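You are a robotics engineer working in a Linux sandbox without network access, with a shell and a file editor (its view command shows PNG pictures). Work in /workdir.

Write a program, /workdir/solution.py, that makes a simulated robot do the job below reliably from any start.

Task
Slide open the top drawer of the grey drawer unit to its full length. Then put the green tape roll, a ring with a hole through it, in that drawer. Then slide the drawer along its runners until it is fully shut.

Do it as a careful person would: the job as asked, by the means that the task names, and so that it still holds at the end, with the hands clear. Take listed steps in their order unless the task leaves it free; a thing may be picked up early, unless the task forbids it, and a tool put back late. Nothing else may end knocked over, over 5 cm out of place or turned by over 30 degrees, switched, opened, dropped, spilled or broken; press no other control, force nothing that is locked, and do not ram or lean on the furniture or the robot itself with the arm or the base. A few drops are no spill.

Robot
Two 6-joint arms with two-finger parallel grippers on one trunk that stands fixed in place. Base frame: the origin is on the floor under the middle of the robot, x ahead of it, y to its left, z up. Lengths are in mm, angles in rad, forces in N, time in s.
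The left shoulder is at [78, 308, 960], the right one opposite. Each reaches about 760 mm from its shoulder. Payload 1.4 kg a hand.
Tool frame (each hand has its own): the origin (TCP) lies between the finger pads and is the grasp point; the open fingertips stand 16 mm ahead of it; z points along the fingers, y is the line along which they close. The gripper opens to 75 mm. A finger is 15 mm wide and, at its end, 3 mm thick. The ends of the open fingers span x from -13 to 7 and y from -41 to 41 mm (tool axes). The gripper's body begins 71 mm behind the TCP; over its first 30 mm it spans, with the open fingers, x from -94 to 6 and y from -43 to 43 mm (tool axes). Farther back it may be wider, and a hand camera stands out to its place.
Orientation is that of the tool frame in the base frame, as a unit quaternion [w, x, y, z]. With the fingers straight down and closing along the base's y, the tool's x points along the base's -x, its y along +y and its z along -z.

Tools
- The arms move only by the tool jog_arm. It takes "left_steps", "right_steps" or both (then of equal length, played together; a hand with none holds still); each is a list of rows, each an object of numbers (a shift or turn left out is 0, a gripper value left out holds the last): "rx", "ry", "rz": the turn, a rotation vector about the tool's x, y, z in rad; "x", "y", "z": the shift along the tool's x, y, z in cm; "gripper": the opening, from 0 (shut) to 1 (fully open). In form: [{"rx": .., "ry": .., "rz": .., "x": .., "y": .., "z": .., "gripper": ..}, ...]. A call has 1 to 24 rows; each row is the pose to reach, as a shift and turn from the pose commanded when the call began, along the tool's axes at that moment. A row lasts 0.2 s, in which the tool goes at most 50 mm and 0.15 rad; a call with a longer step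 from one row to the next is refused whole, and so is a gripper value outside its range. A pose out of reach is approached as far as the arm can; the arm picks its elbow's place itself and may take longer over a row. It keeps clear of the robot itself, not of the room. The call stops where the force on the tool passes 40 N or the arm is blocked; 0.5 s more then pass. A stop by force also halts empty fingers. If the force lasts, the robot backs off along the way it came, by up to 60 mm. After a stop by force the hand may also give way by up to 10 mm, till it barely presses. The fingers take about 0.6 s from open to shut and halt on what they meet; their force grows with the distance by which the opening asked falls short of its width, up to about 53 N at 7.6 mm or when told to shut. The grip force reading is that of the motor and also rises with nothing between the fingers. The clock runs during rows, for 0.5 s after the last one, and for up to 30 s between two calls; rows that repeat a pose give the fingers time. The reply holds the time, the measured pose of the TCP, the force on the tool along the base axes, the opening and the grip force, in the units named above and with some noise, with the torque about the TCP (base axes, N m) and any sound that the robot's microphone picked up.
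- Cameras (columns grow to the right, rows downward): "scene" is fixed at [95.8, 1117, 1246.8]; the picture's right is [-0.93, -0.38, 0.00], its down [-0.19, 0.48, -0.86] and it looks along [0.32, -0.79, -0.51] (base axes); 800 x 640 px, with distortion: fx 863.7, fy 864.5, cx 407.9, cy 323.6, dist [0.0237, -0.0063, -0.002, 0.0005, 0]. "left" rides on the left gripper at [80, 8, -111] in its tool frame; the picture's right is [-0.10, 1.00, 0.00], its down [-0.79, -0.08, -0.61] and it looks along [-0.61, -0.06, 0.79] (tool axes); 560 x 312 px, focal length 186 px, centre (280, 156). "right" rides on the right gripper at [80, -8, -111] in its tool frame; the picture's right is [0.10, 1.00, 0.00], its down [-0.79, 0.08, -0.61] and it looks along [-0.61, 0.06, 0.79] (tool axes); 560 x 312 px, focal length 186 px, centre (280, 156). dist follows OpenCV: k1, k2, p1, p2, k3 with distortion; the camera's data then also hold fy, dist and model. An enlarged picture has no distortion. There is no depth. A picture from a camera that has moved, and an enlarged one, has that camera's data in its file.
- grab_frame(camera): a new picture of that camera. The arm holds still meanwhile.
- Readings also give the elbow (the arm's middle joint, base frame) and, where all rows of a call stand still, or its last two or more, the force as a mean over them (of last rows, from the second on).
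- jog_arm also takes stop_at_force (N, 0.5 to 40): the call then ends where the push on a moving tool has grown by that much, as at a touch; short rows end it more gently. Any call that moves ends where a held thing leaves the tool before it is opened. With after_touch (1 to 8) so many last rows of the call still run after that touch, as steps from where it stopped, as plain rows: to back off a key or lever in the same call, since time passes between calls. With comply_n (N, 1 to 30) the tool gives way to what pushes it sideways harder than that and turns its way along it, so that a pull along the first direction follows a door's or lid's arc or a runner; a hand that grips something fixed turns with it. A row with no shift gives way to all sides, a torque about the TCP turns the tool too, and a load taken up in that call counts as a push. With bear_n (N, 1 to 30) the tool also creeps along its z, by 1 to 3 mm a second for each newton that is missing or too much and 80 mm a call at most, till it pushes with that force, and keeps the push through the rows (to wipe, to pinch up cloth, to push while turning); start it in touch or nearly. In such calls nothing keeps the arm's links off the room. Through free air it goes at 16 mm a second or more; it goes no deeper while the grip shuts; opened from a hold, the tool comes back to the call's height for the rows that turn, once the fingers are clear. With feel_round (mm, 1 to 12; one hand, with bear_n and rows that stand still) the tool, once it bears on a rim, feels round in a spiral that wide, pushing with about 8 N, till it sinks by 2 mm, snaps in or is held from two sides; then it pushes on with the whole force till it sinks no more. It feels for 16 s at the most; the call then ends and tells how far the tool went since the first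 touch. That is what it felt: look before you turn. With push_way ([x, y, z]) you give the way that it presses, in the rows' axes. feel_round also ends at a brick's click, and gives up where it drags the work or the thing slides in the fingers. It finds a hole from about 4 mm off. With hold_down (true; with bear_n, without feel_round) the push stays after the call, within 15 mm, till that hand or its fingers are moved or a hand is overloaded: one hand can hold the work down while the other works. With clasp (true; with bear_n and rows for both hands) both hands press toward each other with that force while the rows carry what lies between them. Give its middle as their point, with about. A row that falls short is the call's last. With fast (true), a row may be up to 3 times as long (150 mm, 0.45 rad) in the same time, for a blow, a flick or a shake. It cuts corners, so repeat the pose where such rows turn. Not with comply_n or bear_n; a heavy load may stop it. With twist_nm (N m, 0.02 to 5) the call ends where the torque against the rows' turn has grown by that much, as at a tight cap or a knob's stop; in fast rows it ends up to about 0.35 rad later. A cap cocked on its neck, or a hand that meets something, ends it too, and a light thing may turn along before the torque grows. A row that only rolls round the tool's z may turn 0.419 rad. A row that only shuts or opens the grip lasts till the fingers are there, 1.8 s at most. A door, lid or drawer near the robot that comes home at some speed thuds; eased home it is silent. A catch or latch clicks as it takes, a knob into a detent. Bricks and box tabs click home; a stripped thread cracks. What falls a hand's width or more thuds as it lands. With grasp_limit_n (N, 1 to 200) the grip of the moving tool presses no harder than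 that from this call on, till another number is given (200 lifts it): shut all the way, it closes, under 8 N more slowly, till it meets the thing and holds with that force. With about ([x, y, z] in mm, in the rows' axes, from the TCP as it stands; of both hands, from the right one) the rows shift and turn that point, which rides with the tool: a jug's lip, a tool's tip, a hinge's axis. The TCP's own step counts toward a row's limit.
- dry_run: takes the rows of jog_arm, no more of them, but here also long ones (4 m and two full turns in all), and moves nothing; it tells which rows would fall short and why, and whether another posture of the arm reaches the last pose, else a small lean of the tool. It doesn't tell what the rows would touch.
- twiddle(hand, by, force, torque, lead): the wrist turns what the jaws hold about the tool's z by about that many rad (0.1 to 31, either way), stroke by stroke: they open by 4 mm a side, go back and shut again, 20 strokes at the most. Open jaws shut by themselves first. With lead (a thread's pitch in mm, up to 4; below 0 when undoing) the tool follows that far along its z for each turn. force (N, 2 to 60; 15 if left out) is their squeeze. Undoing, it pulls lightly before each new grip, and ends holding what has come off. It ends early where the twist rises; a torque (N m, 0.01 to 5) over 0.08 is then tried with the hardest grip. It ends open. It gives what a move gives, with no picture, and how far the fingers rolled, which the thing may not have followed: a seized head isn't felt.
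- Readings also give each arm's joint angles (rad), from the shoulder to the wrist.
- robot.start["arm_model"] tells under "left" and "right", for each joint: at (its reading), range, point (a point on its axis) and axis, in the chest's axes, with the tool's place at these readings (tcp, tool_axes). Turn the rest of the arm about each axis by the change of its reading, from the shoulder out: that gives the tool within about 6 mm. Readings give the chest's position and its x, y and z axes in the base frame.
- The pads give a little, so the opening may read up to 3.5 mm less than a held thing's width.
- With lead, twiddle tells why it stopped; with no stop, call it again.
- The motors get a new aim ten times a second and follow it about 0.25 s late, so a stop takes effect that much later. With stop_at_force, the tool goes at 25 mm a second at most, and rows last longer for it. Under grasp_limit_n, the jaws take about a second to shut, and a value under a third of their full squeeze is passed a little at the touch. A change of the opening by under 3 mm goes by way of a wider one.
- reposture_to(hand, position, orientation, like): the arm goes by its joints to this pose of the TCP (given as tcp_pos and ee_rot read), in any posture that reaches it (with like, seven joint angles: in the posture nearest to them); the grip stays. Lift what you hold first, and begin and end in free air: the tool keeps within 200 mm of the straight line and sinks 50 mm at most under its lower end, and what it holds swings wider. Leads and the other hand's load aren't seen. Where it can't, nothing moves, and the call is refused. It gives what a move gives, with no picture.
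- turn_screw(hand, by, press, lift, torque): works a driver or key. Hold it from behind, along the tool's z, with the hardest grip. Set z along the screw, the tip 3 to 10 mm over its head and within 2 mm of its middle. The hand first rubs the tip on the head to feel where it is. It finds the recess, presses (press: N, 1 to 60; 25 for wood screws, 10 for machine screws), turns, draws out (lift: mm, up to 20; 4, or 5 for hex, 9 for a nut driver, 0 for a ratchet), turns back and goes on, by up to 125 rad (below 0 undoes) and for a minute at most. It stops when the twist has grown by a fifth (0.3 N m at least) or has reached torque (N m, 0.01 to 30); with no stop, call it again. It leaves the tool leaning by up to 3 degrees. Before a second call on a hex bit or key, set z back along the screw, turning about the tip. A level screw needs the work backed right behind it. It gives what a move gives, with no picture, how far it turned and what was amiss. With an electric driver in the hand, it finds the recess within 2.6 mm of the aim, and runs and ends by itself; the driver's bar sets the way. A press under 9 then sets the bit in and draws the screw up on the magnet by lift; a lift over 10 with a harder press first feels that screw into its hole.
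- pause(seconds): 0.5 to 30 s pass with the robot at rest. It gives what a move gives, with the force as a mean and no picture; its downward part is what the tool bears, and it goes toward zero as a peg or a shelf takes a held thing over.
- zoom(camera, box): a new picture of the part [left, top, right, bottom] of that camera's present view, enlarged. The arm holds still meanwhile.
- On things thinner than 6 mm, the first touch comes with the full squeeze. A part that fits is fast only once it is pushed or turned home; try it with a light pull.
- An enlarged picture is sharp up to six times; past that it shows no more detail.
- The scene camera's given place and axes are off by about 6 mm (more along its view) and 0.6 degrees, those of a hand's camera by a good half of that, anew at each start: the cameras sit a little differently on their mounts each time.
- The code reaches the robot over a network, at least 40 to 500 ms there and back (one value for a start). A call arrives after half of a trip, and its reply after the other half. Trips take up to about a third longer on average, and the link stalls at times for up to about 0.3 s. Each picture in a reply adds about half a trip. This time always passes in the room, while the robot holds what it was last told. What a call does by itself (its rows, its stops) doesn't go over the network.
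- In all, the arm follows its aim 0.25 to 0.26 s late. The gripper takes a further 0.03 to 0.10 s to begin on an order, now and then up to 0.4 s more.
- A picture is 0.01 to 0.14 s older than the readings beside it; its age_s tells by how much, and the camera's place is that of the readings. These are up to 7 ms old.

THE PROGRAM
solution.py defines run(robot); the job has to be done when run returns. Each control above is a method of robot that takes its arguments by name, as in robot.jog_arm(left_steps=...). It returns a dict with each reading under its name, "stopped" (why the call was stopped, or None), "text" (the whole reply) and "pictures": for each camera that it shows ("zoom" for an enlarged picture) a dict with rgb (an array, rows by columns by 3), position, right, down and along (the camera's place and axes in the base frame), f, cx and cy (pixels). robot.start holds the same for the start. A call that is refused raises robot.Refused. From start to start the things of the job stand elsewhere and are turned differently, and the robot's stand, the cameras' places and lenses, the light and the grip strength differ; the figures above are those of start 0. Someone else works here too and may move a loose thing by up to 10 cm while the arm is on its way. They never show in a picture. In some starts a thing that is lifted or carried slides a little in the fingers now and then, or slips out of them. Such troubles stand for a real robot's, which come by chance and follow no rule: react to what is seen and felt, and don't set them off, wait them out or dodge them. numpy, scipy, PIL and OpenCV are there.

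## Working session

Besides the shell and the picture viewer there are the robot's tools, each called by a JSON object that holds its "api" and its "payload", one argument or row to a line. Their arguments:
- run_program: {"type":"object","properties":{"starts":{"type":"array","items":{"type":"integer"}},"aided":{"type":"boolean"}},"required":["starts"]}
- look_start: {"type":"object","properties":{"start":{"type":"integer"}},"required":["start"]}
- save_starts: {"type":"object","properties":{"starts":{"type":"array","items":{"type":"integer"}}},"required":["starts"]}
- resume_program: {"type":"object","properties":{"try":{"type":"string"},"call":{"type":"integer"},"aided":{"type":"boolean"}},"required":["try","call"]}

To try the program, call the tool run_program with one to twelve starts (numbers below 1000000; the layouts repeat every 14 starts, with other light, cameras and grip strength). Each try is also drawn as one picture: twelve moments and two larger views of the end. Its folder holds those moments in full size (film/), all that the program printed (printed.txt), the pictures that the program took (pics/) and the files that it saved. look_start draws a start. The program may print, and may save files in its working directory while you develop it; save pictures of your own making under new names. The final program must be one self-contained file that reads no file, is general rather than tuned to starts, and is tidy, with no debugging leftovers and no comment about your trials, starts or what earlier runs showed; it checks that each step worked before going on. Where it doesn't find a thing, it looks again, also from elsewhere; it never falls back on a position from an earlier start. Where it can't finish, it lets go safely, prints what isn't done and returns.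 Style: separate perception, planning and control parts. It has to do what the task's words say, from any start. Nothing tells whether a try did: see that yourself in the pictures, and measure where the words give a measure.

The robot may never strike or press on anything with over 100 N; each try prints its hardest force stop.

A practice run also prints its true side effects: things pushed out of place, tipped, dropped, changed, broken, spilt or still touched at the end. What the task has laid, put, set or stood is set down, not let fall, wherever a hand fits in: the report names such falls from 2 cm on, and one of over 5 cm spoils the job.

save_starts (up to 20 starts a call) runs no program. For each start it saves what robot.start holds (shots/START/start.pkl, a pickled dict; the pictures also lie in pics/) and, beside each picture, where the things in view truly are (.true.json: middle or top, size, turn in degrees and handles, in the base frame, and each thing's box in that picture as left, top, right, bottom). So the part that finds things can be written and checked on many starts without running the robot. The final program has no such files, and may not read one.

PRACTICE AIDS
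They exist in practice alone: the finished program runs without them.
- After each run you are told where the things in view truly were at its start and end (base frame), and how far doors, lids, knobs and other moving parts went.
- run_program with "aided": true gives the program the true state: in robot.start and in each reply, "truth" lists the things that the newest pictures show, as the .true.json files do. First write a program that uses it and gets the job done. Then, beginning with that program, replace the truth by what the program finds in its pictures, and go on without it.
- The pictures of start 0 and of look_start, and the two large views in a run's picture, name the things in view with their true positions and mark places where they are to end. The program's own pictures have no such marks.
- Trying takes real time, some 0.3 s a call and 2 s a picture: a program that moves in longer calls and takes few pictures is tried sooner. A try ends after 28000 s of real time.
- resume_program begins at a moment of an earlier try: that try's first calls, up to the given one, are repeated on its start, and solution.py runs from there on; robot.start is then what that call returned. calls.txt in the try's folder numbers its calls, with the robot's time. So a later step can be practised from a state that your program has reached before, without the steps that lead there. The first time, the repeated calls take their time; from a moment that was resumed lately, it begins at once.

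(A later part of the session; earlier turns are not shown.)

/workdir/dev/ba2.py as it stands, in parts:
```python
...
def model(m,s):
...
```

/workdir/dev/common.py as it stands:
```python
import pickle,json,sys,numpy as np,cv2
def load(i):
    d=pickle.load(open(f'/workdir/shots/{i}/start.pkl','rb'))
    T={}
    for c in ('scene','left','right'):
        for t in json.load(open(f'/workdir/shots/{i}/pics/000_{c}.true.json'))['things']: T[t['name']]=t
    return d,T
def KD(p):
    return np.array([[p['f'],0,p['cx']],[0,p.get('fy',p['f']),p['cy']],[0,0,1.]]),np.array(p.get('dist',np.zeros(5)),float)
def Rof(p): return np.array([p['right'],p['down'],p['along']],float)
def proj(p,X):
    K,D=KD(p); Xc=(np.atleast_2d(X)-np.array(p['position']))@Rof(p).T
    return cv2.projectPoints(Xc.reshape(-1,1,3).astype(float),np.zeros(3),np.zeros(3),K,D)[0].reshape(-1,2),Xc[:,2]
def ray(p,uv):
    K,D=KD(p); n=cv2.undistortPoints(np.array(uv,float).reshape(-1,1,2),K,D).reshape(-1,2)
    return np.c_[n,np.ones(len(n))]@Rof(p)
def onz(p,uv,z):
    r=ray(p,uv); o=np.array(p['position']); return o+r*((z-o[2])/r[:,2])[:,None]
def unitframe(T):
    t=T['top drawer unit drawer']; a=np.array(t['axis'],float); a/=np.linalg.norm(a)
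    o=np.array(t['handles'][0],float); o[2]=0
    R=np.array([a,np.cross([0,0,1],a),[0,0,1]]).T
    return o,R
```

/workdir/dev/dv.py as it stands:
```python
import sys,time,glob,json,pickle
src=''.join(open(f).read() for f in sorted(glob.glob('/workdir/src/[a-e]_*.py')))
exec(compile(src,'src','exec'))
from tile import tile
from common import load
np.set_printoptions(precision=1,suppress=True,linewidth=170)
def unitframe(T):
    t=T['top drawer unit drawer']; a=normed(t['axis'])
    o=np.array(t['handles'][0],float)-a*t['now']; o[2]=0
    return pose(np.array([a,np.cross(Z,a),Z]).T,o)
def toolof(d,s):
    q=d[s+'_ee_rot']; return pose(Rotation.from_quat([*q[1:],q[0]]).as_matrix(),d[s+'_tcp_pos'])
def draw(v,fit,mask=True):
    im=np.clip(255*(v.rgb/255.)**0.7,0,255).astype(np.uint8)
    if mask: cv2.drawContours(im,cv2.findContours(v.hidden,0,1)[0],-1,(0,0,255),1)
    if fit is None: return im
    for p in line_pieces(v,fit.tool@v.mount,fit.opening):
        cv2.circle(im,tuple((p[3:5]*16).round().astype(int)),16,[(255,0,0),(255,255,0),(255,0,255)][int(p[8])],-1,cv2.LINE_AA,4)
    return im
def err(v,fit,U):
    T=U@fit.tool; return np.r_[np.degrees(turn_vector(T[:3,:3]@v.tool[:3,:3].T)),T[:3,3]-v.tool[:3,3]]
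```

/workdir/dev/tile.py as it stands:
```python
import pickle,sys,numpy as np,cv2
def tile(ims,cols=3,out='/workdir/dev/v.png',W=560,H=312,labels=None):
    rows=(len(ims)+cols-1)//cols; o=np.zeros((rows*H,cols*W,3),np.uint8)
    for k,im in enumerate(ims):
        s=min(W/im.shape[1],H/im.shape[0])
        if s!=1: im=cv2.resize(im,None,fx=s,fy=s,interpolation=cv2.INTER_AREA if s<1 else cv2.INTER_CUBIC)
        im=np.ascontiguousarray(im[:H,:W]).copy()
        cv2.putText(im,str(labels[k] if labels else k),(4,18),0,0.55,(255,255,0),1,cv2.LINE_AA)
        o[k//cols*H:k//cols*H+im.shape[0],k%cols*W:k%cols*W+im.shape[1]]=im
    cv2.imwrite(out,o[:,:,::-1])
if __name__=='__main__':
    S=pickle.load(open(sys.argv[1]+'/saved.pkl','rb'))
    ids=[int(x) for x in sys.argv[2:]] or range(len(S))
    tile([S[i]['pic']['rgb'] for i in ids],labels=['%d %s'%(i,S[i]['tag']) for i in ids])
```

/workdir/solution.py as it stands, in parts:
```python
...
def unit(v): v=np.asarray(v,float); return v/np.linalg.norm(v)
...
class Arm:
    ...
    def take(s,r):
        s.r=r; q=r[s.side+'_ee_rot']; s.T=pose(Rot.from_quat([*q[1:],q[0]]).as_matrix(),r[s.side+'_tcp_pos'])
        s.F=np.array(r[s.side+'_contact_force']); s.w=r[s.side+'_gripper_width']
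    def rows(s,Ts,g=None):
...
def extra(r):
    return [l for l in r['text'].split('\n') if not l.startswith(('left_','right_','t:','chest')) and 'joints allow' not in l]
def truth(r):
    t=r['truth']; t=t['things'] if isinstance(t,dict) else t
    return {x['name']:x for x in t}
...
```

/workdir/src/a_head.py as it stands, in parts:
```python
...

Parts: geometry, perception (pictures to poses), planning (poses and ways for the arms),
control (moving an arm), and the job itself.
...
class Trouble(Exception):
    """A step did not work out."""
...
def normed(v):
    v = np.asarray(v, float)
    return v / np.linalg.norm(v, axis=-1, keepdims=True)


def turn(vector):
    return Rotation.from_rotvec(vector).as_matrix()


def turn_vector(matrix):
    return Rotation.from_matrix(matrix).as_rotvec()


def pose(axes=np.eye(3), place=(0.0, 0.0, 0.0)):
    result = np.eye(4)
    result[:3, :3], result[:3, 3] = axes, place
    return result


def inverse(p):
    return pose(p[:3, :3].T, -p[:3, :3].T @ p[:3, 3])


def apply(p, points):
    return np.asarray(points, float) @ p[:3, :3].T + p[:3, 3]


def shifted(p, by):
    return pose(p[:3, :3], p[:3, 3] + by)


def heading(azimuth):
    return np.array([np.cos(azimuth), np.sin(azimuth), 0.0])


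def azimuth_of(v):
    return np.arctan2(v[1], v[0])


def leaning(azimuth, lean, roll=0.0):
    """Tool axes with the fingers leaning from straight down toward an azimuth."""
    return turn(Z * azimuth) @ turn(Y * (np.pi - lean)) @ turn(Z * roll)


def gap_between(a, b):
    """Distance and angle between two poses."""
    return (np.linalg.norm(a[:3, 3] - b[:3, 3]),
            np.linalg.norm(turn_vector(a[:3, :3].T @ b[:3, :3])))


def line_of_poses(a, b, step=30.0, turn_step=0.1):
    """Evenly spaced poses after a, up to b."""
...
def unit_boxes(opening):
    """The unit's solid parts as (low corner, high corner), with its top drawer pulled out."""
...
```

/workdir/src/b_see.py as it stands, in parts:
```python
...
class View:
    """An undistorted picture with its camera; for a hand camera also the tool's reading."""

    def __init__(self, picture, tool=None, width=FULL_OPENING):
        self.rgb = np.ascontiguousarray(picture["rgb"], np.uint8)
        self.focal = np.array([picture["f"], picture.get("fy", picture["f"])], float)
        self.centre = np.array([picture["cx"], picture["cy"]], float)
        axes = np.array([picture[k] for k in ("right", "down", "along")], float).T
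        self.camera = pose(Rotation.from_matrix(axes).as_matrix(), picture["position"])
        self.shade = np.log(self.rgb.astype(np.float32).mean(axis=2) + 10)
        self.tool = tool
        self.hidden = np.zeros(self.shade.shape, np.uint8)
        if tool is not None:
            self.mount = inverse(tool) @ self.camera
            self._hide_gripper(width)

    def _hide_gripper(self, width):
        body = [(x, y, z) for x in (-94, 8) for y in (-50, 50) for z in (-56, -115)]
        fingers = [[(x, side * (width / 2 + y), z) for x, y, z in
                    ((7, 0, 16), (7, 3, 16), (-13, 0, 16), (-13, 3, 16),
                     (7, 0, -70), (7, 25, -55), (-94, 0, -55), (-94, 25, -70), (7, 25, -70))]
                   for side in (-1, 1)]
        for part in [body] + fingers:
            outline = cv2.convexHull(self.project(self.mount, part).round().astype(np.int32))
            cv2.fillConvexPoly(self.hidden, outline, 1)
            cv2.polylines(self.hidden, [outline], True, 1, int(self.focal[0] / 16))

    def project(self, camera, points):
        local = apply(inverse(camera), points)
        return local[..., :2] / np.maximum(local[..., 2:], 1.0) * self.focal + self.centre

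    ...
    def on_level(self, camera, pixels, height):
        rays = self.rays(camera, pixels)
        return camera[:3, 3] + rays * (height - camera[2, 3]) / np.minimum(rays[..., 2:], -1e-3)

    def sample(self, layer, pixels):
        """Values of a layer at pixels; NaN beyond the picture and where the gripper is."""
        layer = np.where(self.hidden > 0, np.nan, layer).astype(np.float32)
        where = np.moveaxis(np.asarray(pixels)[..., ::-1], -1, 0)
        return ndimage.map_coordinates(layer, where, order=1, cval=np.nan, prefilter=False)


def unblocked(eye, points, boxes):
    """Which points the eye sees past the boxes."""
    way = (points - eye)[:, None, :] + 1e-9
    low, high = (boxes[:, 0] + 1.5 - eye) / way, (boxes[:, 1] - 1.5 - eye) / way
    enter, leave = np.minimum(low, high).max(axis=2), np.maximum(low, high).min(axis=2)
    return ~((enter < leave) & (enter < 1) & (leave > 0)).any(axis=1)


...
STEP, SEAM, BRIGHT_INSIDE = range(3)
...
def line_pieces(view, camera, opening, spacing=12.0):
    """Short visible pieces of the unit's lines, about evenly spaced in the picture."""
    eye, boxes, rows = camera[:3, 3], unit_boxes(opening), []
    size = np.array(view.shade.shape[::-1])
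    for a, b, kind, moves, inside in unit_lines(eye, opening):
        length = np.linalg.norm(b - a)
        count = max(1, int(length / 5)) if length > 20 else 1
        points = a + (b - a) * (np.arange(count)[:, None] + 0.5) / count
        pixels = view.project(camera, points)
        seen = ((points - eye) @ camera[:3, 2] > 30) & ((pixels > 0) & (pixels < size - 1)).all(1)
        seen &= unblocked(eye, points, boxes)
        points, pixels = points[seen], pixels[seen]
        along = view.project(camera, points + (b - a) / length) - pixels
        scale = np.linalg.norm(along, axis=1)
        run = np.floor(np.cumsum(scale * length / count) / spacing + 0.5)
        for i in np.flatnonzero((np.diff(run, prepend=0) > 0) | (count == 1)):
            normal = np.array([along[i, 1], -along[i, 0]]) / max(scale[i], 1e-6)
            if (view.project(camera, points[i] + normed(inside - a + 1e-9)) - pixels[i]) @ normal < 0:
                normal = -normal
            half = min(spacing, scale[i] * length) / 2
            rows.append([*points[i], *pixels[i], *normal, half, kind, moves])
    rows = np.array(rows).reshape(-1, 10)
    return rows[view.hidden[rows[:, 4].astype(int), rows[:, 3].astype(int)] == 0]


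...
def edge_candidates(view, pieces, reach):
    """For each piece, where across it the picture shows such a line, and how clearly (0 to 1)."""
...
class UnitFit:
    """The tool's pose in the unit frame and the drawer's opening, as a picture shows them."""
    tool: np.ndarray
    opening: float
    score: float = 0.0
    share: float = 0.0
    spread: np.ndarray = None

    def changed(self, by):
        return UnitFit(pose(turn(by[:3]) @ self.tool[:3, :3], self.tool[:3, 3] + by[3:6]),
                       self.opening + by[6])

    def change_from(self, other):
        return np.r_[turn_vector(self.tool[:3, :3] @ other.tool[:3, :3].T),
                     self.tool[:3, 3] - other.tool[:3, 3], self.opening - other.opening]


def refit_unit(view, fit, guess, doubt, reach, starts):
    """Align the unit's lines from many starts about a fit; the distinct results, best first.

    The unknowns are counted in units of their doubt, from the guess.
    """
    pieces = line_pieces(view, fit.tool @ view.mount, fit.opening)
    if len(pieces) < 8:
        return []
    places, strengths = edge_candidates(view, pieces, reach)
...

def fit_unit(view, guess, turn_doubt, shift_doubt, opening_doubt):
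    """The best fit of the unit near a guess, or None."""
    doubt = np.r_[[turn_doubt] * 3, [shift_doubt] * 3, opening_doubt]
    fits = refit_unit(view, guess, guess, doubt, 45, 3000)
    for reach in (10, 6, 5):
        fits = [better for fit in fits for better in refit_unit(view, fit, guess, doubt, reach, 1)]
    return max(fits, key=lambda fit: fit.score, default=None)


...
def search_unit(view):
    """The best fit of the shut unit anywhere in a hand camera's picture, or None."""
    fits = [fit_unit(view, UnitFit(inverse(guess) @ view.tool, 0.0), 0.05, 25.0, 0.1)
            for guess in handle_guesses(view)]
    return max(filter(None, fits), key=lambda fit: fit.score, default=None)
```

View /workdir/dev/v.png

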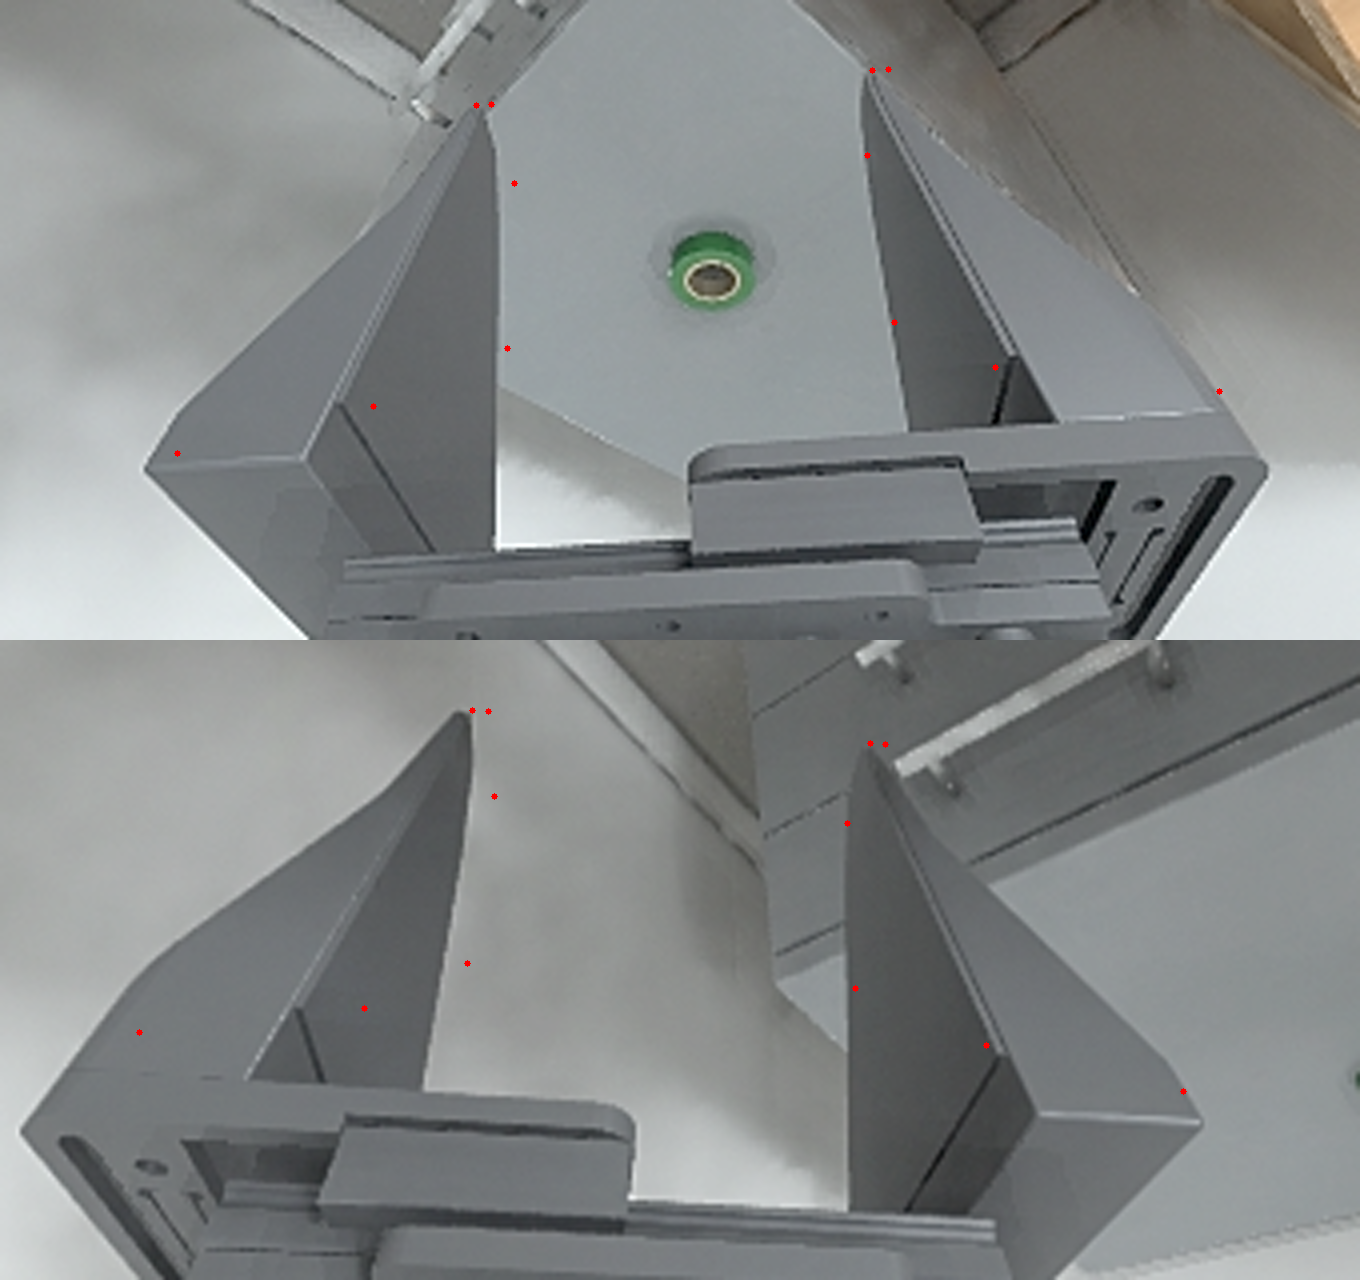

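```bash
cd /workdir/src; python3 - <<'E'
s=open('b_see.py').read()
a=s.index('def refit_unit'); b=s.index('def fit_unit')
new='''def align(slopes, places, strengths, present, starts):
    """Bring line pieces onto their candidates, from one or many starts about the present state.

    A state counts each unknown in units of its doubt; slopes tells how far that moves each piece.
    Gives the distinct results, best first, as (state, score, share of the pieces matched).
    """
    places = places + (slopes @ present)[:, None]

    def match(states, blur):
        misses = places - (states @ slopes.T)[..., None]
        weights = strengths * np.exp(-0.5 * (misses / blur) ** 2)
        pick = weights.argmax(axis=2)[..., None]
        return (np.take_along_axis(weights, pick, 2)[..., 0],
                np.take_along_axis(misses, pick, 2)[..., 0])

    def merit(states, blur):
        return match(states, blur)[0].sum(axis=1) - 0.5 * (states ** 2).sum(axis=1)

    states, blurs = present[None], (2.5, 2.0, 1.5, 1.2, 1.0, 1.0)
    if starts > 1:
        states = present + np.random.default_rng(0).normal(size=(starts, len(present)))
        states, blurs = states[np.argsort(-merit(states, 5.0))[:starts // 20]], (6, 5, 4, 3) + blurs
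    for blur in blurs:
        weights, misses = match(states, blur)
        weights = weights / blur ** 2
        normal = (weights[:, None] * slopes.T) @ slopes + np.eye(len(present))
        pull = (weights * misses) @ slopes - states
        states = states + np.linalg.solve(normal, pull[..., None])[..., 0]
    merits, shares, results = merit(states, 1.2), match(states, 1.2)[0].mean(axis=1), []
    for i in np.argsort(-merits):
        if len(results) < 4 and all(abs(slopes @ (states[i] - r[0])).max() > 3 for r in results):
            results.append((states[i], merits[i], shares[i]))
    return results


def refit_unit(view, fit, guess, doubt, reach, starts):
    """Better fits near a fit, held to the guess by the doubt of each unknown."""
    pieces = line_pieces(view, fit.tool @ view.mount, fit.opening)
    if len(pieces) < 8:
        return []
    moved = [view.project(fit.changed(by).tool @ view.mount,
                          pieces[:, :3] + by[6] * pieces[:, 9:] * X) for by in np.diag(doubt) / 100]
    slopes = ((np.array(moved) - pieces[:, 3:5]) * pieces[:, 5:7]).sum(axis=2).T * 100
    results = align(slopes, *edge_candidates(view, pieces, reach), fit.change_from(guess) / doubt, starts)
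    return [guess.changed(state * doubt, score, share) for state, score, share in results]


'''
s=s[:a]+new+s[b:]
s=s.replace('''    share: float = 0.0
    spread: np.ndarray = None

    def changed(self, by):
        return UnitFit(pose(turn(by[:3]) @ self.tool[:3, :3], self.tool[:3, 3] + by[3:6]),
                       self.opening + by[6])''','''    share: float = 0.0

    def changed(self, by, score=0.0, share=0.0):
        return UnitFit(pose(turn(by[:3]) @ self.tool[:3, :3], self.tool[:3, 3] + by[3:6]),
                       self.opening + by[6], score, share)''')
s=s.replace("for z in (-56, -115)]","for z in (-65, -115)]").replace("for x in (-94, 8) for y","for x in (-94, 6) for y")
open('b_see.py','w').write(s)
E
cd ../dev; cat > fing.py <<'E'
from dv import *
zo=[12,-14,-35,-54]; zi=[10,0,-15,-32]; zr=[5,-50]
par=np.array([40.5,46,53,60, -8,-16,-30,-52, 6,6.])
def lines(par):
    return [np.array([(6,y,z) for y,z in zip(par[:4],zo)]),np.array([(x,37.5,z) for x,z in zip(par[4:8],zi)]),np.array([(x,37.5,z) for x,z in zip(par[8:],zr)])]
def pts(par):
    P=[];D=[]
    for L in lines(par):
        for sg in(-1,1):
            for a,b in zip(L[:-1]*(1,sg,1),L[1:]*(1,sg,1)):
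                for t in(1/6,.5,5/6): P.append(a+t*(b-a)); D.append((b-a)/3)
    return np.array(P),np.array(D)
V=[]
for i in range(34):
    d,T=load(i)
    for s in('left','right'):
        v=View(d['pictures'][s]); v.mount=inverse(toolof(d,s))@v.camera; V.append(v)
sh=np.zeros((len(V),3))
for it in range(8):
    P,D=pts(par); A=[];B=[];sc=[]
    for k,v in enumerate(V):
        for rep in range(2):
            cam=shifted(v.mount,sh[k]); u=v.project(cam,P); al=v.project(cam,P+D/2)-u; h=np.linalg.norm(al,axis=1); n=al[:,::-1]*(1,-1)/h[:,None]
            pc=np.c_[P,u,n,h,np.zeros((len(P),2))]
            sl=np.array([((v.project(shifted(cam,e*.03),P)-u)*n).sum(1)*100 for e in np.eye(3)]).T
            pl,st=edge_candidates(v,pc,14 if rep==0 else 5)
            if rep==0:
                r=align(sl,pl,st,sh[k]/3,400)[0]; sh[k]=r[0]*3; sc.append(r[2])
        w=st*np.exp(-.5*(pl/(3 if it<4 else 1.5))**2); j=w.argmax(1); w=w.max(1)**.5; m=pl[np.arange(len(j)),j]
        Jp=np.array([((v.project(cam,pts(par+e*.01)[0])-u)*n).sum(1)*100 for e in np.eye(len(par))]).T
        J=np.zeros((len(P),len(par)+3*len(V))); J[:,:len(par)]=Jp; J[:,len(par)+3*k:len(par)+3*k+3]=sl/3
        A.append(J*w[:,None]);B.append(m*w)
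    A.append(np.diag(np.r_[[.01]*len(par),[1/3]*(3*len(V))]));B.append(np.r_[np.zeros(len(par)),-sh.ravel()/3])
    x=np.linalg.lstsq(np.vstack(A),np.concatenate(B),rcond=None)[0]; par=par+x[:len(par)]; sh+=x[len(par):].reshape(-1,3)
    print(par,sh.mean(0),sh.std(0),'share %.2f %.2f'%(np.mean(sc),np.min(sc)),'rms %.2f'%np.std(np.concatenate(B[:-1])))
print(sh[0::2].mean(0),sh[1::2].mean(0),abs(sh).max(0))
ims=[]
for k in np.argsort(sc)[:6]:
    v=V[k]; im=cv2.resize(np.clip(255*(v.rgb/255.)**0.6,0,255).astype(np.uint8)[105:261,140:420],None,fx=2,fy=2)
    for q in (v.project(shifted(v.mount,sh[k]),pts(par)[0])-(140,105)+.25)*2: cv2.circle(im,tuple((q*16).astype(int)),20,(255,0,0),-1,cv2.LINE_AA,4)
    ims.append(im)
tile(ims)
E
python3 fing.py
```

```text
[ 39.9  44.7  53.2  60.8  -9.3 -19.  -27.7 -37.8   5.   10. ] [-1.8  0.5  0.1] [2.6 2.1 2.6] share 0.66 0.57 rms 1.16
[ 39.7  44.5  53.2  60.8  -9.7 -18.8 -28.2 -39.    4.8   9.9] [-1.9  0.5 -0. ] [2.6 2.1 2.7] share 0.91 0.78 rms 0.47
[ 39.7  44.5  53.2  60.8  -9.6 -18.8 -28.3 -39.    4.8   9.9] [-1.9  0.5 -0. ] [2.6 2.1 2.7] share 0.92 0.78 rms 0.46
[ 39.7  44.5  53.2  60.8  -9.7 -18.8 -28.3 -39.    4.7   9.9] [-1.9  0.5 -0. ] [2.6 2.1 2.7] share 0.92 0.77 rms 0.45
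[ 39.7  44.4  53.2  60.7  -9.6 -18.8 -28.2 -38.9   4.7   9.9] [-1.9  0.5 -0. ] [2.6 2.1 2.7] share 0.92 0.78 rms 0.37
[ 39.7  44.4  53.2  60.7  -9.6 -18.8 -28.2 -38.9   4.7   9.8] [-1.9  0.5 -0. ] [2.6 2.1 2.7] share 0.92 0.77 rms 0.37
[ 39.7  44.4  53.2  60.7  -9.6 -18.8 -28.2 -38.9   4.7   9.8] [-1.9  0.5 -0. ] [2.6 2.1 2.7] share 0.92 0.77 rms 0.37
[ 39.7  44.4  53.2  60.7  -9.6 -18.8 -28.2 -38.9   4.7   9.8] [-1.9  0.5 -0. ] [2.6 2.1 2.7] share 0.92 0.77 rms 0.37
[-2.   0.2 -0.6] [-1.9  0.9  0.6] [ 8.8  6.7 10.9]
```

View /workdir/dev/v.png

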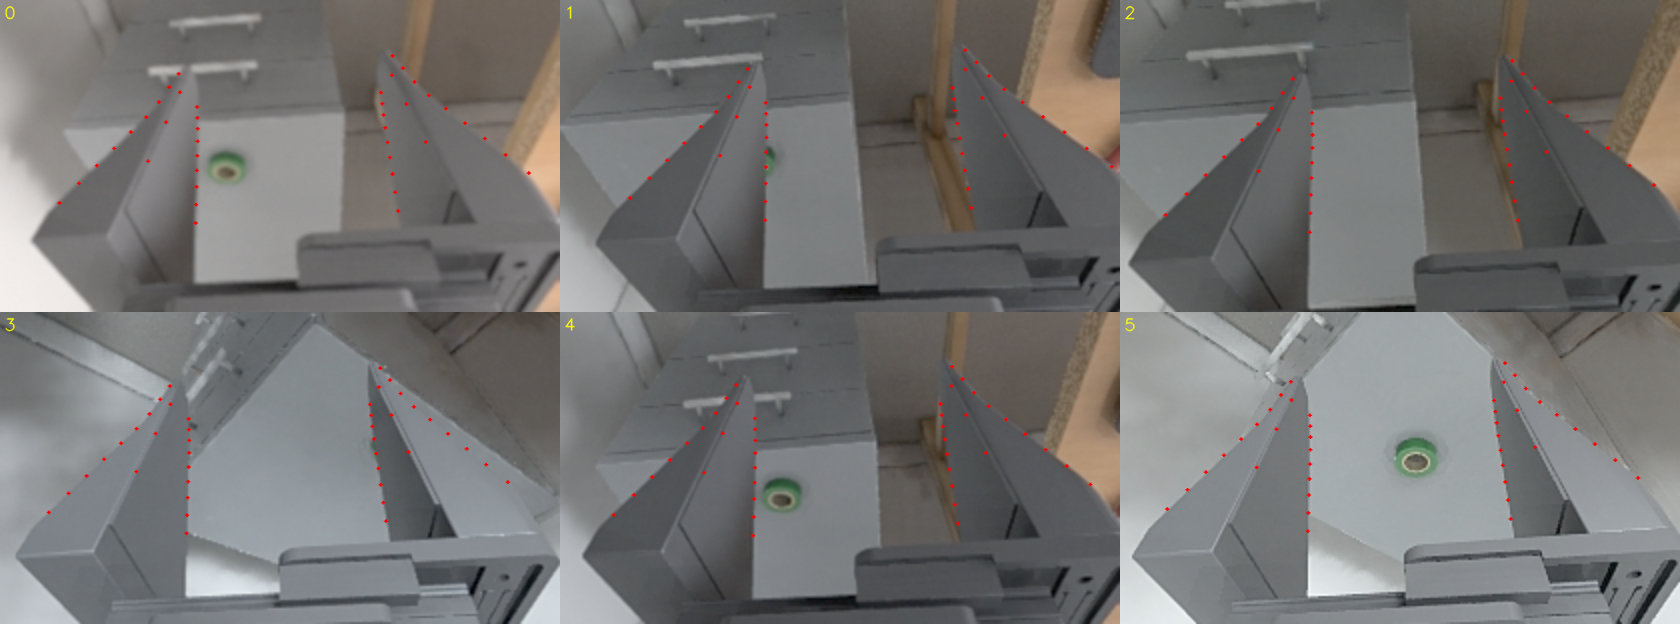

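```bash
cd /workdir/src; python3 - <<'E'
s=open('b_see.py').read()
s=s.replace('''    def __init__(self, picture, tool=None, width=FULL_OPENING):''','''    def __init__(self, picture, tool=None, mount_error=(0.0, 0.0, 0.0), width=None):''')
s=s.replace('''            self.mount = inverse(tool) @ self.camera
            self._hide_gripper(width)
''','''            self.mount = shifted(inverse(tool) @ self.camera, mount_error)
            self.camera = tool @ self.mount
        if width is not None:
            self._hide_gripper(width)
''')
s=s.replace('''                    ((7, 0, 16), (7, 3, 16), (-13, 0, 16), (-13, 3, 16),
                     (7, 0, -70), (7, 25, -55), (-94, 0, -55), (-94, 25, -70), (7, 25, -70))]''','''                    ((7, 0, 16), (7, 3, 16), (-10, 0, 16), (-94, 0, -60),
                     (10, 0, -65), (8, 24, -54), (10, 25, -65))]''')
s=s.replace("int(self.focal[0] / 16))","int(self.focal[0] / 30))")
s=s.replace('''    eye, boxes, rows = camera[:3, 3], unit_boxes(opening), []
''','''    eye, boxes, rows = camera[:3, 3], unit_boxes(opening), []
    bars = np.array([[opening * (z == BAR_HEIGHTS[0]), 0, z] for z in BAR_HEIGHTS])[:, None]
    bars = bars + np.outer((-1, 1), (BAR_RADIUS + 2, BAR_HALF, BAR_RADIUS + 2))
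''')
s=s.replace("seen &= unblocked(eye, points, boxes)","seen &= unblocked(eye, points, boxes if kind == BRIGHT_INSIDE else np.vstack([boxes, bars]))")
s+='''# ---- The camera's true seat on the hand: from the outline of the open fingers ----

FINGER_EDGES = (
    ((7.9, 39.7, 12), (7.9, 44.4, -14), (7.9, 53.2, -35), (7.9, 60.7, -54)),
    ((-7.7, 37.5, 10), (-16.9, 37.5, 0), (-26.3, 37.5, -15), (-37.0, 37.5, -32)),
    ((6.6, 37.5, 5), (11.7, 37.5, -50)))


def mount_error(views, doubt=3.0):
    """How far the camera sits from its given place (tool axes), from views with open fingers."""
    points, ways = np.array([
        (a + share * (b - a), (b - a) / 6)
        for edge in FINGER_EDGES for side in (-1, 1)
        for a, b in itertools.pairwise(np.multiply(edge, (1, side, 1)))
        for share in (1 / 6, 1 / 2, 5 / 6)]).swapaxes(0, 1)
    evidence = []
    for view in views:
        pixels = view.project(view.mount, points)
        along = view.project(view.mount, points + ways) - pixels
        normals = normed(along[:, ::-1] * (1, -1))
        pieces = np.c_[points, pixels, normals, np.linalg.norm(along, axis=1), np.full(len(points), STEP)]
        moved = np.array([view.project(shifted(view.mount, by), points) for by in np.eye(3) * doubt])
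        evidence.append((((moved - pixels) * normals).sum(axis=2).T, *edge_candidates(view, pieces, 16)))
    state, _, share = align(*map(np.concatenate, zip(*evidence)), np.zeros(3), 600)[0]
    return state * doubt if share > 0.5 else np.zeros(3)


# ---- The tape roll: its outline is fitted to a green patch ----

@dataclass
class Tape:
    centre: np.ndarray
    axis: np.ndarray

    def seen_from(self, frame):
        return Tape(apply(frame, self.centre), frame[:3, :3] @ self.axis)

    def half_height(self):
        upright = abs(self.axis[2])
        return TAPE_HEIGHT / 2 * upright + TAPE_RADIUS * np.sqrt(max(0.0, 1 - upright ** 2))


def green_patches(view):
    """Masks of the green patches in a picture, largest first."""
    red, green, blue = np.moveaxis(cv2.GaussianBlur(view.rgb.astype(np.float32), (0, 0), 0.6), 2, 0)
    cast = np.median(green) / np.array([np.median(red), np.median(blue)])
    red, blue = red * np.clip(cast[0], 0.85, 1.15), blue * np.clip(cast[1], 0.85, 1.15)
    mask = (green - np.maximum(red, blue)) / (green + 15) > 0.16
    labels, count = ndimage.label(cv2.morphologyEx(mask.astype(np.uint8), cv2.MORPH_OPEN, np.ones((2, 2))))
    sizes = np.bincount(labels.ravel(), minlength=count + 1)[1:]
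    return [ndimage.binary_dilation(labels == i + 1) & mask for i in np.argsort(-sizes)[:6] if sizes[i] >= 20]


def patch_rim(view, patch):
    """Pixels along a patch's rim, except where the gripper or the picture's edge cuts it."""
    soft = cv2.resize(cv2.GaussianBlur(patch.astype(np.float32), (0, 0), 0.7), None, fx=3, fy=3)
    contours, _ = cv2.findContours((soft > 0.5).astype(np.uint8), cv2.RETR_LIST, cv2.CHAIN_APPROX_NONE)
    if not contours:
        return np.zeros((0, 2))
    rim = (np.vstack(contours)[:, 0] - 1) / 3
    inside = ((rim > 1.5) & (rim < np.array(patch.shape[::-1]) - 2.5)).all(axis=1)
    rim = rim[inside & np.isfinite(view.sample(view.shade, rim))]
    return rim[::max(1, len(rim) // 200)]


def fit_tape(view, camera, patch, guess, height_doubt, tilt_doubt):
    """The roll whose outline and core match a patch, near a guess; None if none does."""
    rim = patch_rim(view, patch)
    if len(rim) < 25:
        return None
    ring = np.array([heading(a) for a in np.linspace(0, 2 * np.pi, 60, endpoint=False)])
    body = np.vstack([ring * TAPE_RADIUS + Z * z * TAPE_HEIGHT / 2 for z in (-1, 1)])
    core = ring * TAPE_CORE_RADIUS + Z * TAPE_HEIGHT / 2
    ways = np.array([heading(a)[:2] for a in np.linspace(0, 2 * np.pi, 120, endpoint=False)]).T
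    lying = Rotation.align_vectors([guess.axis], [Z])[0].as_matrix()

    def placed(state):
        return pose(lying @ turn([state[3], state[4], 0]), state[:3])

    def misses(state):
        outside = [(rim @ ways - (view.project(camera, apply(placed(state), shape)) @ ways).max(0)).max(1)
                   for shape in (body, core)]
        return np.where(abs(outside[0]) < abs(outside[1]), *outside)

    def residuals(state):
        return np.r_[misses(state) * 0.5, (state[2] - guess.centre[2]) / height_doubt, state[3:] / tilt_doubt]

    state = np.r_[guess.centre, 0, 0]
    for slack in (4.0, 0.7):
        state = least_squares(residuals, state, loss="soft_l1", f_scale=slack,
                              x_scale=[1, 1, 1, 0.02, 0.02], max_nfev=40).x
    size = TAPE_RADIUS * view.focal[0] / np.linalg.norm(state[:3] - camera[:3, 3])
    matched = abs(misses(state)) < 1 + 0.05 * size
    spokes = rim[matched] - view.project(camera, state[:3])
    sectors = np.unique(np.floor(azimuth_of(spokes.T) * 6 / np.pi))
    if matched.mean() < 0.7 or len(sectors) < 6:
        return None
    return Tape(state[:3], placed(state)[:3, 2])


def rests_at(point, opening, slack=40.0):
    """Whether a point is over the unit's top or the open tray, at a roll's height."""
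    x, y, z = point
    if z > (TOP + TRAY_RIM) / 2:
        return BACK - slack < x < FRONT + slack and abs(y) < HALF_WIDTH + slack
    return FRONT - slack < x < TRAY_FRONT + opening + slack and abs(y) < WALL_INNER + slack


def find_tape(view, camera, opening):
    """The roll lying on the unit's top or in its tray (unit frame), or None."""
    found = []
    for patch in green_patches(view):
        middle = np.argwhere(patch).mean(axis=0)[::-1]
        for floor in (TOP, TRAY_FLOOR):
            guess = Tape(view.on_level(camera, middle, floor + TAPE_HEIGHT / 2), Z)
            if rests_at(guess.centre, opening, 80.0):
                tape = fit_tape(view, camera, patch, guess, 5.0, 0.03)
                if tape and abs(tape.centre[2] - guess.centre[2]) < 35 and rests_at(tape.centre, opening):
                    found.append((abs(tape.centre[2] - guess.centre[2]), tape))
    return min(found, key=lambda entry: entry[0], default=(0, None))[1]


def find_held_tape(view, guess):
    """The roll between the fingers (tool frame), or None."""
    patches = green_patches(view)
    tape = patches and fit_tape(view, view.mount, np.any(patches[:3], axis=0), guess, 15.0, 0.2)
    return tape if tape and np.linalg.norm(tape.centre - guess.centre) < 35 else None


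# ---- What else lies in the drawer ----

class TrayMap:
    """Which cells of the open tray's floor were seen, and which of them hold something."""
    CELL = 4.0

    def __init__(self):
        xs, ys = np.meshgrid(np.arange(FRONT, TRAY_FRONT + TRAVEL - 14, self.CELL),
                             np.arange(-WALL_INNER + 14, WALL_INNER - 13, self.CELL), indexing="ij")
        self.cells = np.dstack([xs, ys, np.full_like(xs, TRAY_FLOOR)])
        self.seen = np.zeros(xs.shape, bool)
        self.taken = np.zeros(xs.shape, bool)
        self.room = np.zeros(xs.shape)

    def add(self, view, camera):
        pixels = view.project(camera, self.cells)
        colours = np.log(cv2.GaussianBlur(view.rgb.astype(np.float32), (0, 0), 0.8) + 10)
        floor = np.dstack([view.sample(colours[..., c], pixels) for c in range(3)])
        seen = unblocked(camera[:3, 3], self.cells.reshape(-1, 3), unit_boxes(TRAVEL))
        seen = seen.reshape(self.seen.shape) & np.isfinite(floor[..., 0])
        seen = ndimage.binary_erosion(seen, iterations=2, border_value=1)
        if not seen.any():
            return
        nearest = ndimage.distance_transform_edt(~seen, return_distances=False, return_indices=True)
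        floor = floor[tuple(nearest)]
        odd = floor - ndimage.median_filter(floor, size=(27, 27, 1), mode="reflect")
        self.taken |= seen & ((abs(odd).max(axis=2) > 0.2) | (np.ptp(odd, axis=2) > 0.12))
        self.seen |= seen
        self.room = ndimage.distance_transform_edt(self.seen & ~self.taken) * self.CELL

    def room_at(self, points):
        """How far points are, in plan, from anything taken or unseen."""
        index = (np.asarray(points)[..., :2] - self.cells[0, 0, :2]) / self.CELL
        return ndimage.map_coordinates(self.room, np.moveaxis(index, -1, 0), order=1, mode="nearest")


'''
open('b_see.py','w').write(s)
E
cat > c_plan.py <<'E'
# ======================================================================================
# Planning
# ======================================================================================

class Survey:
    """Where the unit stands, and how far each arm's readings are off, from all fits so far."""

    def __init__(self):
        self.unit = np.eye(4)
        self.sightings = []
        self.errors = {}

    def add(self, side, reading, seen):
        """Take in that the tool, read at one pose, was seen at another (unit frame)."""
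        self.sightings.append((reading, seen))
        read, saw = np.array(self.sightings).swapaxes(0, 1)
        a, b = (p[:, :3, 3] - p[:, :3, 3].mean(axis=0) for p in (read, saw))
        by_places = (a.T @ b)[:2, :2] / (5.0 ** 2 * np.sqrt(len(a)))
        by_axes = (read[:, :3, :3] @ saw[:, :3, :3].swapaxes(1, 2)).mean(axis=0)[:2, :2] / (2 * 0.04 ** 2)
        fit = by_places + by_axes
        axes = turn(Z * np.arctan2(fit[1, 0] - fit[0, 1], fit[0, 0] + fit[1, 1]))
        self.unit = pose(axes, (read[:, :3, 3] - saw[:, :3, 3] @ axes.T).mean(axis=0) * (1, 1, 0))
        true = self.unit @ seen
        self.errors[side] = pose(true[:3, :3] @ reading[:3, :3].T, true[:3, 3] - reading[:3, 3])

    def error(self, side):
        return self.errors.get(side, np.eye(4))

    def in_unit(self, side, reading):
        error = self.error(side)
        return inverse(self.unit) @ pose(error[:3, :3] @ reading[:3, :3], reading[:3, 3] + error[:3, 3])

    def as_read(self, side, poses):
        error, result = self.error(side), self.unit @ poses
        result[..., :3, :3] = error[:3, :3].T @ result[..., :3, :3]
        result[..., :3, 3] -= error[:3, 3]
        return result


class ArmModel:
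    """An arm's joints: base yaw, three pitches, wrist yaw and roll."""
    SHOULDER_OUT, UPPER_ARM, FOREARM, ELBOW_SET, WRIST = 20.0, 264.0, 252.2, 0.24, 74.0
    TCP_FROM_WRIST = np.array([44.0, 0.0, 166.3])
    LIMITS = np.array([[-1.45, 2.0], [0.0, 3.0], [-1.47, 1.47], [-1.4, 1.4], [-1.98, 1.98]])

    def __init__(self, description, chest):
        self.base = np.array([*description["point"][0][:2], description["point"][1][2]]) + chest

    def solve(self, poses):
        """For tool poses as read: in joint range, shoulder-to-wrist stretch, and balls round the links."""
        x, z = poses[:, :3, 0], poses[:, :3, 2]
        wrist = poses[:, :3, 3] - poses[:, :3, :3] @ self.TCP_FROM_WRIST
        out = normed((wrist - self.base) * (1, 1, 0))
        across = np.cross(Z, out)
        hand = normed(z - across * np.vecdot(z, across)[:, None])
        under = np.cross(across, hand)
        shoulder, knuckle = self.base + self.SHOULDER_OUT * out, wrist - self.WRIST * hand
        stretch = np.linalg.norm(knuckle - shoulder, axis=1)

        def pitch(v):
            return np.arctan2(np.vecdot(v, out), v[:, 2])

        a, b = self.UPPER_ARM, self.FOREARM
        bend = np.arccos(np.clip((stretch ** 2 - a ** 2 - b ** 2) / (2 * a * b), -1, 1))
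        lift = pitch(knuckle - shoulder) - np.arctan2(b * np.sin(bend), a + b * np.cos(bend))
        joints = np.c_[lift, bend + self.ELBOW_SET, pitch(hand) % (2 * np.pi) - lift - bend - self.ELBOW_SET,
                       np.arcsin(np.clip(np.vecdot(z, across), -1, 1)),
                       np.arctan2(np.vecdot(np.cross(under, x), z), np.vecdot(under, x))]
        in_range = ((joints > self.LIMITS[:, 0]) & (joints < self.LIMITS[:, 1])).all(axis=1)
        elbow = shoulder + a * (np.sin(lift)[:, None] * out + np.cos(lift)[:, None] * Z)
        balls = [(wrist - 65 * under, 48), (knuckle, 55)]
        balls += [(elbow + share * (knuckle - elbow), 52) for share in (0, 0.2, 0.4, 0.6, 0.8)]
        balls += [(shoulder + share * (elbow - shoulder), 45) for share in (0.5, 0.75)]
        centres, radii = zip(*balls)
        return in_range, stretch, np.stack(centres, axis=1), np.array(radii)


def hand_balls(width):
    """Balls (centre in the tool frame, radius with a margin) that cover the hand."""
    half = width / 2
    paired = [(0, half + 1.5, 10, 6), (-5, half + 4, -15, 14), (-20, half + 6, -30, 14),
              (2, half + 14, -60, 20), (-42, half + 12, -55, 20), (-86, half + 10, -62, 20),
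              (-2, 36, -80, 22), (-86, 36, -80, 22)]
    single = [(-44, 0, -115, 42), (-44, 0, -165, 42), (88, 0, -121, 29), (40, 0, -120, 18)]
    balls = np.array(paired + [(x, -y, z, r) for x, y, z, r in paired] + single, float)
    return balls[:, :3], balls[:, 3]


def box_distances(points, boxes):
    beyond = np.maximum(boxes[:, 0] - points[..., None, :], points[..., None, :] - boxes[:, 1])
    return (np.linalg.norm(np.maximum(beyond, 0), axis=-1) + np.minimum(beyond.max(axis=-1), 0)).min(axis=-1)


def longest_run(values, good):
    """The first and last value of the longest unbroken run of good ones, or None."""
    labels, count = ndimage.label(good)
    if not count:
        return None
    run = values[labels == np.bincount(labels)[1:].argmax() + 1]
    return run[0], run[-1]


@dataclass
class Hold:
    """A grip on the drawer: the tool's pose is origin shifted along x, from low to high."""
    origin: np.ndarray
    low: float
    high: float
    width: float

    def at(self, x):
        return shifted(self.origin, X * x)


def backed(p, distance):
    """The pose drawn back along the tool's fingers."""
    return shifted(p, -distance * p[:3, 2])


class Planner:
    """Poses and ways for one arm, in the unit frame."""
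    PLATFORM = np.array([[[-250.0, -460.0, 780.0], [160.0, 460.0, 858.0]]])
    LANE_HALF = 330.0
    EASY_STRETCH, FULL_STRETCH = 502.0, 514.0
    CLUTTER_TOP = TRAY_FLOOR + 55

    def __init__(self, side, model, survey):
        self.side, self.model, self.survey = side, model, survey

    def margins(self, poses, opening, width=FULL_OPENING, stretch=EASY_STRETCH, tray=None):
        """For each pose, the least room left to any obstacle; -inf where the arm can't take it."""
        poses = np.reshape(poses, (-1, 4, 4))
        in_range, stretches, links, link_radii = self.model.solve(self.survey.as_read(self.side, poses))
        centres, hand_radii = hand_balls(width)
        hand = centres @ poses[:, :3, :3].swapaxes(1, 2) + poses[:, None, :3, 3]
        balls = np.concatenate([hand, apply(inverse(self.survey.unit), links)], axis=1)
        room = np.minimum(box_distances(balls, unit_boxes(opening)),
                          box_distances(apply(self.survey.unit, balls), self.PLATFORM))
        beside = self.LANE_HALF - abs(hand[..., 1])
        if tray is not None:
            beside = np.minimum(beside, np.hypot(tray.room_at(hand), np.maximum(hand[..., 2] - self.CLUTTER_TOP, 0)))
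        room[:, :len(centres)] = np.minimum(room[:, :len(centres)], beside)
        room = (room - np.r_[hand_radii, link_radii]).min(axis=1)
        return np.where(in_range & (stretches <= stretch), room, -np.inf)

    def free(self, *args, **options):
        return self.margins(*args, **options) >= 0

    def base(self):
        return apply(inverse(self.survey.unit), self.model.base)

    def facing(self, point):
        return azimuth_of(point - self.base())

    def ways(self, start, goal, opening, width):
        """Lists of poses to pass from start to goal that keep clear, shortest first."""
        def raised(p, height):
            return shifted(p, Z * max(0.0, height - p[2, 3]))

        facing = self.facing((start[:3, 3] + goal[:3, 3]) / 2)
        options = [[goal]]
        for height in (660.0, 720.0, 790.0):
            options += [[raised(goal, height), goal], [raised(start, height), goal],
                        [raised(start, height), raised(goal, height), goal]]
        for out, height in itertools.product((380.0, 450.0), (720.0, 800.0)):
            between = pose(leaning(facing, 0.3), self.base() * (1, 1, 0) + out * heading(facing) + Z * height)
            options += [[between, goal], [raised(start, height - 40), between, raised(goal, height - 40), goal]]
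        ends = self.margins([start, goal], opening, width, np.inf)
        needed = min(8.0, *ends[np.isfinite(ends)] - 2)if np.isfinite(ends).any() else 0.0
        for stops in options:
            poses = np.concatenate([line_of_poses(a, b, 12.0) for a, b in zip([start] + stops, stops)])
            if (self.margins(poses, opening, width, self.FULL_STRETCH)[1:] >= needed).all():
                yield stops

    def handle_hold(self):
        """The grip on the handle's bar that follows the drawer farthest, or None."""
        openings, holds = np.arange(0.0, TRAVEL + 31, 5.0), []
        for lean, roll in itertools.product(np.radians(np.arange(20, 56, 5)), (-np.pi / 2, np.pi / 2)):
            hold = Hold(pose(leaning(np.pi, lean, roll), Z * BAR_HEIGHTS[0]), 0.0, 0.0, 38.0)
            good = self.free([hold.at(x) for x in openings], 0.0, hold.width)
            good &= self.free([backed(hold.at(x), 50) for x in openings], 0.0, hold.width)
            if good[0]:
                hold.high = openings[np.cumprod(good).sum() - 1]
                holds.append(hold)
        return max(holds, key=lambda hold: hold.high, default=None)

    def wall_hold(self):
        """The grip on a side wall of the tray that gives the longest stroke, or None."""
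        xs, holds = np.arange(0.0, TRAY_FRONT + TRAVEL - 30, 5.0), []
        for y, azimuth in itertools.product((-1, 1), (np.pi, 0.0)):
            place = (0, y * (WALL_INNER + WALL_OUTER) / 2, TRAY_RIM - 14)
            hold = Hold(pose(leaning(azimuth, 0.0), place), 0.0, 0.0, 45.0)
            good = self.free([hold.at(x) for x in xs], TRAVEL, hold.width)
            good &= self.free([backed(hold.at(x), 55) for x in xs], TRAVEL, hold.width)
            if good.any():
                hold.low, hold.high = longest_run(xs, good)
                holds.append(hold)
        return max(holds, key=lambda hold: hold.high - hold.low, default=None)

    def view_of(self, target, opening, distance, azimuths):
        """A pose from which the camera sees a point just past the fingertips, or None."""
        for azimuth, lean in itertools.product(azimuths, (0.0, 0.2, 0.4, 0.6, 0.8)):
            axes = leaning(azimuth, lean)
            option = pose(axes, target - axes @ (80 - 0.36 * distance, 0, 0.93 * distance - 111))
            if self.margins(option, opening)[0] > 10:
                return option
        return None

    def grasp(self, centre, most_lean=np.radians(45), stretch=EASY_STRETCH, tray=None):
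        """The most upright grasp across a roll that lies flat, or None."""
        swings = np.radians([0, 15, -15, 30, -30, 50, -50, 70, -70, 90, -90])
        options = []
        for lean, swing in itertools.product(np.arange(0, most_lean + 0.01, np.radians(2.5)), swings):
            axes = leaning(self.facing(centre) + swing, lean)
            place = centre - axes @ (-1.5, 0, 9)
            place[2] = centre[2] - TAPE_HEIGHT / 2 + 4 + 16 * np.cos(lean) + 7 * np.sin(lean)
            options.append(pose(axes, place))
        good = self.free(options, TRAVEL, stretch=stretch, tray=tray)
        good &= self.free([backed(p, 70) for p in options], TRAVEL, stretch=stretch)
        return options[good.argmax()] if good.any() else None

    def hook(self, centre):
        """A pose with the shut fingertips in a far roll's hole, or else on its near rim; or None."""
        facing, options = self.facing(centre), []
        for short, lean, roll in itertools.product((2, 7, 12, 18, 24), np.radians(np.arange(30, 61, 2.5)), (1.8, -1.8)):
            axes = leaning(facing, lean, roll)
            tip = centre - short * heading(facing) + Z * (TAPE_HEIGHT / 2 + 3)
            options.append(pose(axes, tip - axes @ (0, 0, 16)))
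        good = self.free(options, TRAVEL, 0.0, (self.EASY_STRETCH + self.FULL_STRETCH) / 2)
        good &= self.free([backed(p, 60) for p in options], TRAVEL, 0.0)
        return options[good.argmax()] if good.any() else None

    def nearer_spot(self, centre):
        """The closest spot well inside the unit's top where a roll is easy to grasp, or None."""
        xs, ys = np.meshgrid(np.arange(FRONT - 55, BACK, -10.0), np.arange(-HALF_WIDTH + 55, HALF_WIDTH - 54, 10.0))
        spots = np.c_[xs.ravel(), ys.ravel(), np.full(xs.size, centre[2])]
        axes = np.array([leaning(self.facing(spot), np.radians(36)) for spot in spots])
        good = self.free([pose(a, spot + Z * 12) for a, spot in zip(axes, spots)], TRAVEL)
        return spots[good][np.linalg.norm(spots[good] - centre, axis=1).argmin()] if good.any() else None

    def set_down(self, axes, held, tray):
        """The tool's pose that rests the held roll on the freest part of the tray, or None."""
        xs, ys = np.meshgrid(np.arange(FRONT + 60, TRAY_FRONT + TRAVEL - 50, 12.0), np.arange(-108.0, 109.0, 12.0))
        spots = np.c_[xs.ravel(), ys.ravel(), np.full(xs.size, TRAY_FLOOR)]
        spots = spots[tray.room_at(spots) > TAPE_RADIUS + 6]
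        best, best_worth = None, -np.inf
        for swing in np.radians(np.arange(-90, 91, 15)) if len(spots) else ():
            turned = pose(turn(Z * swing) @ axes)
            tape = held.seen_from(turned)
            options = np.array([shifted(turned, spot + Z * tape.half_height() - tape.centre) for spot in spots])
            clear = np.min([self.margins([shifted(p, Z * up) for p in options], TRAVEL, tray=tray)
                            for up in (0.0, 40.0, 130.0)], axis=0)
            worth = (np.minimum(tray.room_at(spots) - TAPE_RADIUS, 35) + 3 * np.minimum(clear, 6)
                     - 6 * abs(swing) - 0.03 * spots[:, 0])
            worth[clear < 0] = -np.inf
            if worth.max() > best_worth:
                best, best_worth = options[worth.argmax()], worth.max()
        return best


E
cat > d_ctl.py <<'E'
# ======================================================================================
# Control
# ======================================================================================

class Arm:
    """One arm with its camera. Poses here are as the motors read them, in the base frame."""

    def __init__(self, robot, side):
        self.robot, self.side = robot, side
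        self.mount_error = np.zeros(3)
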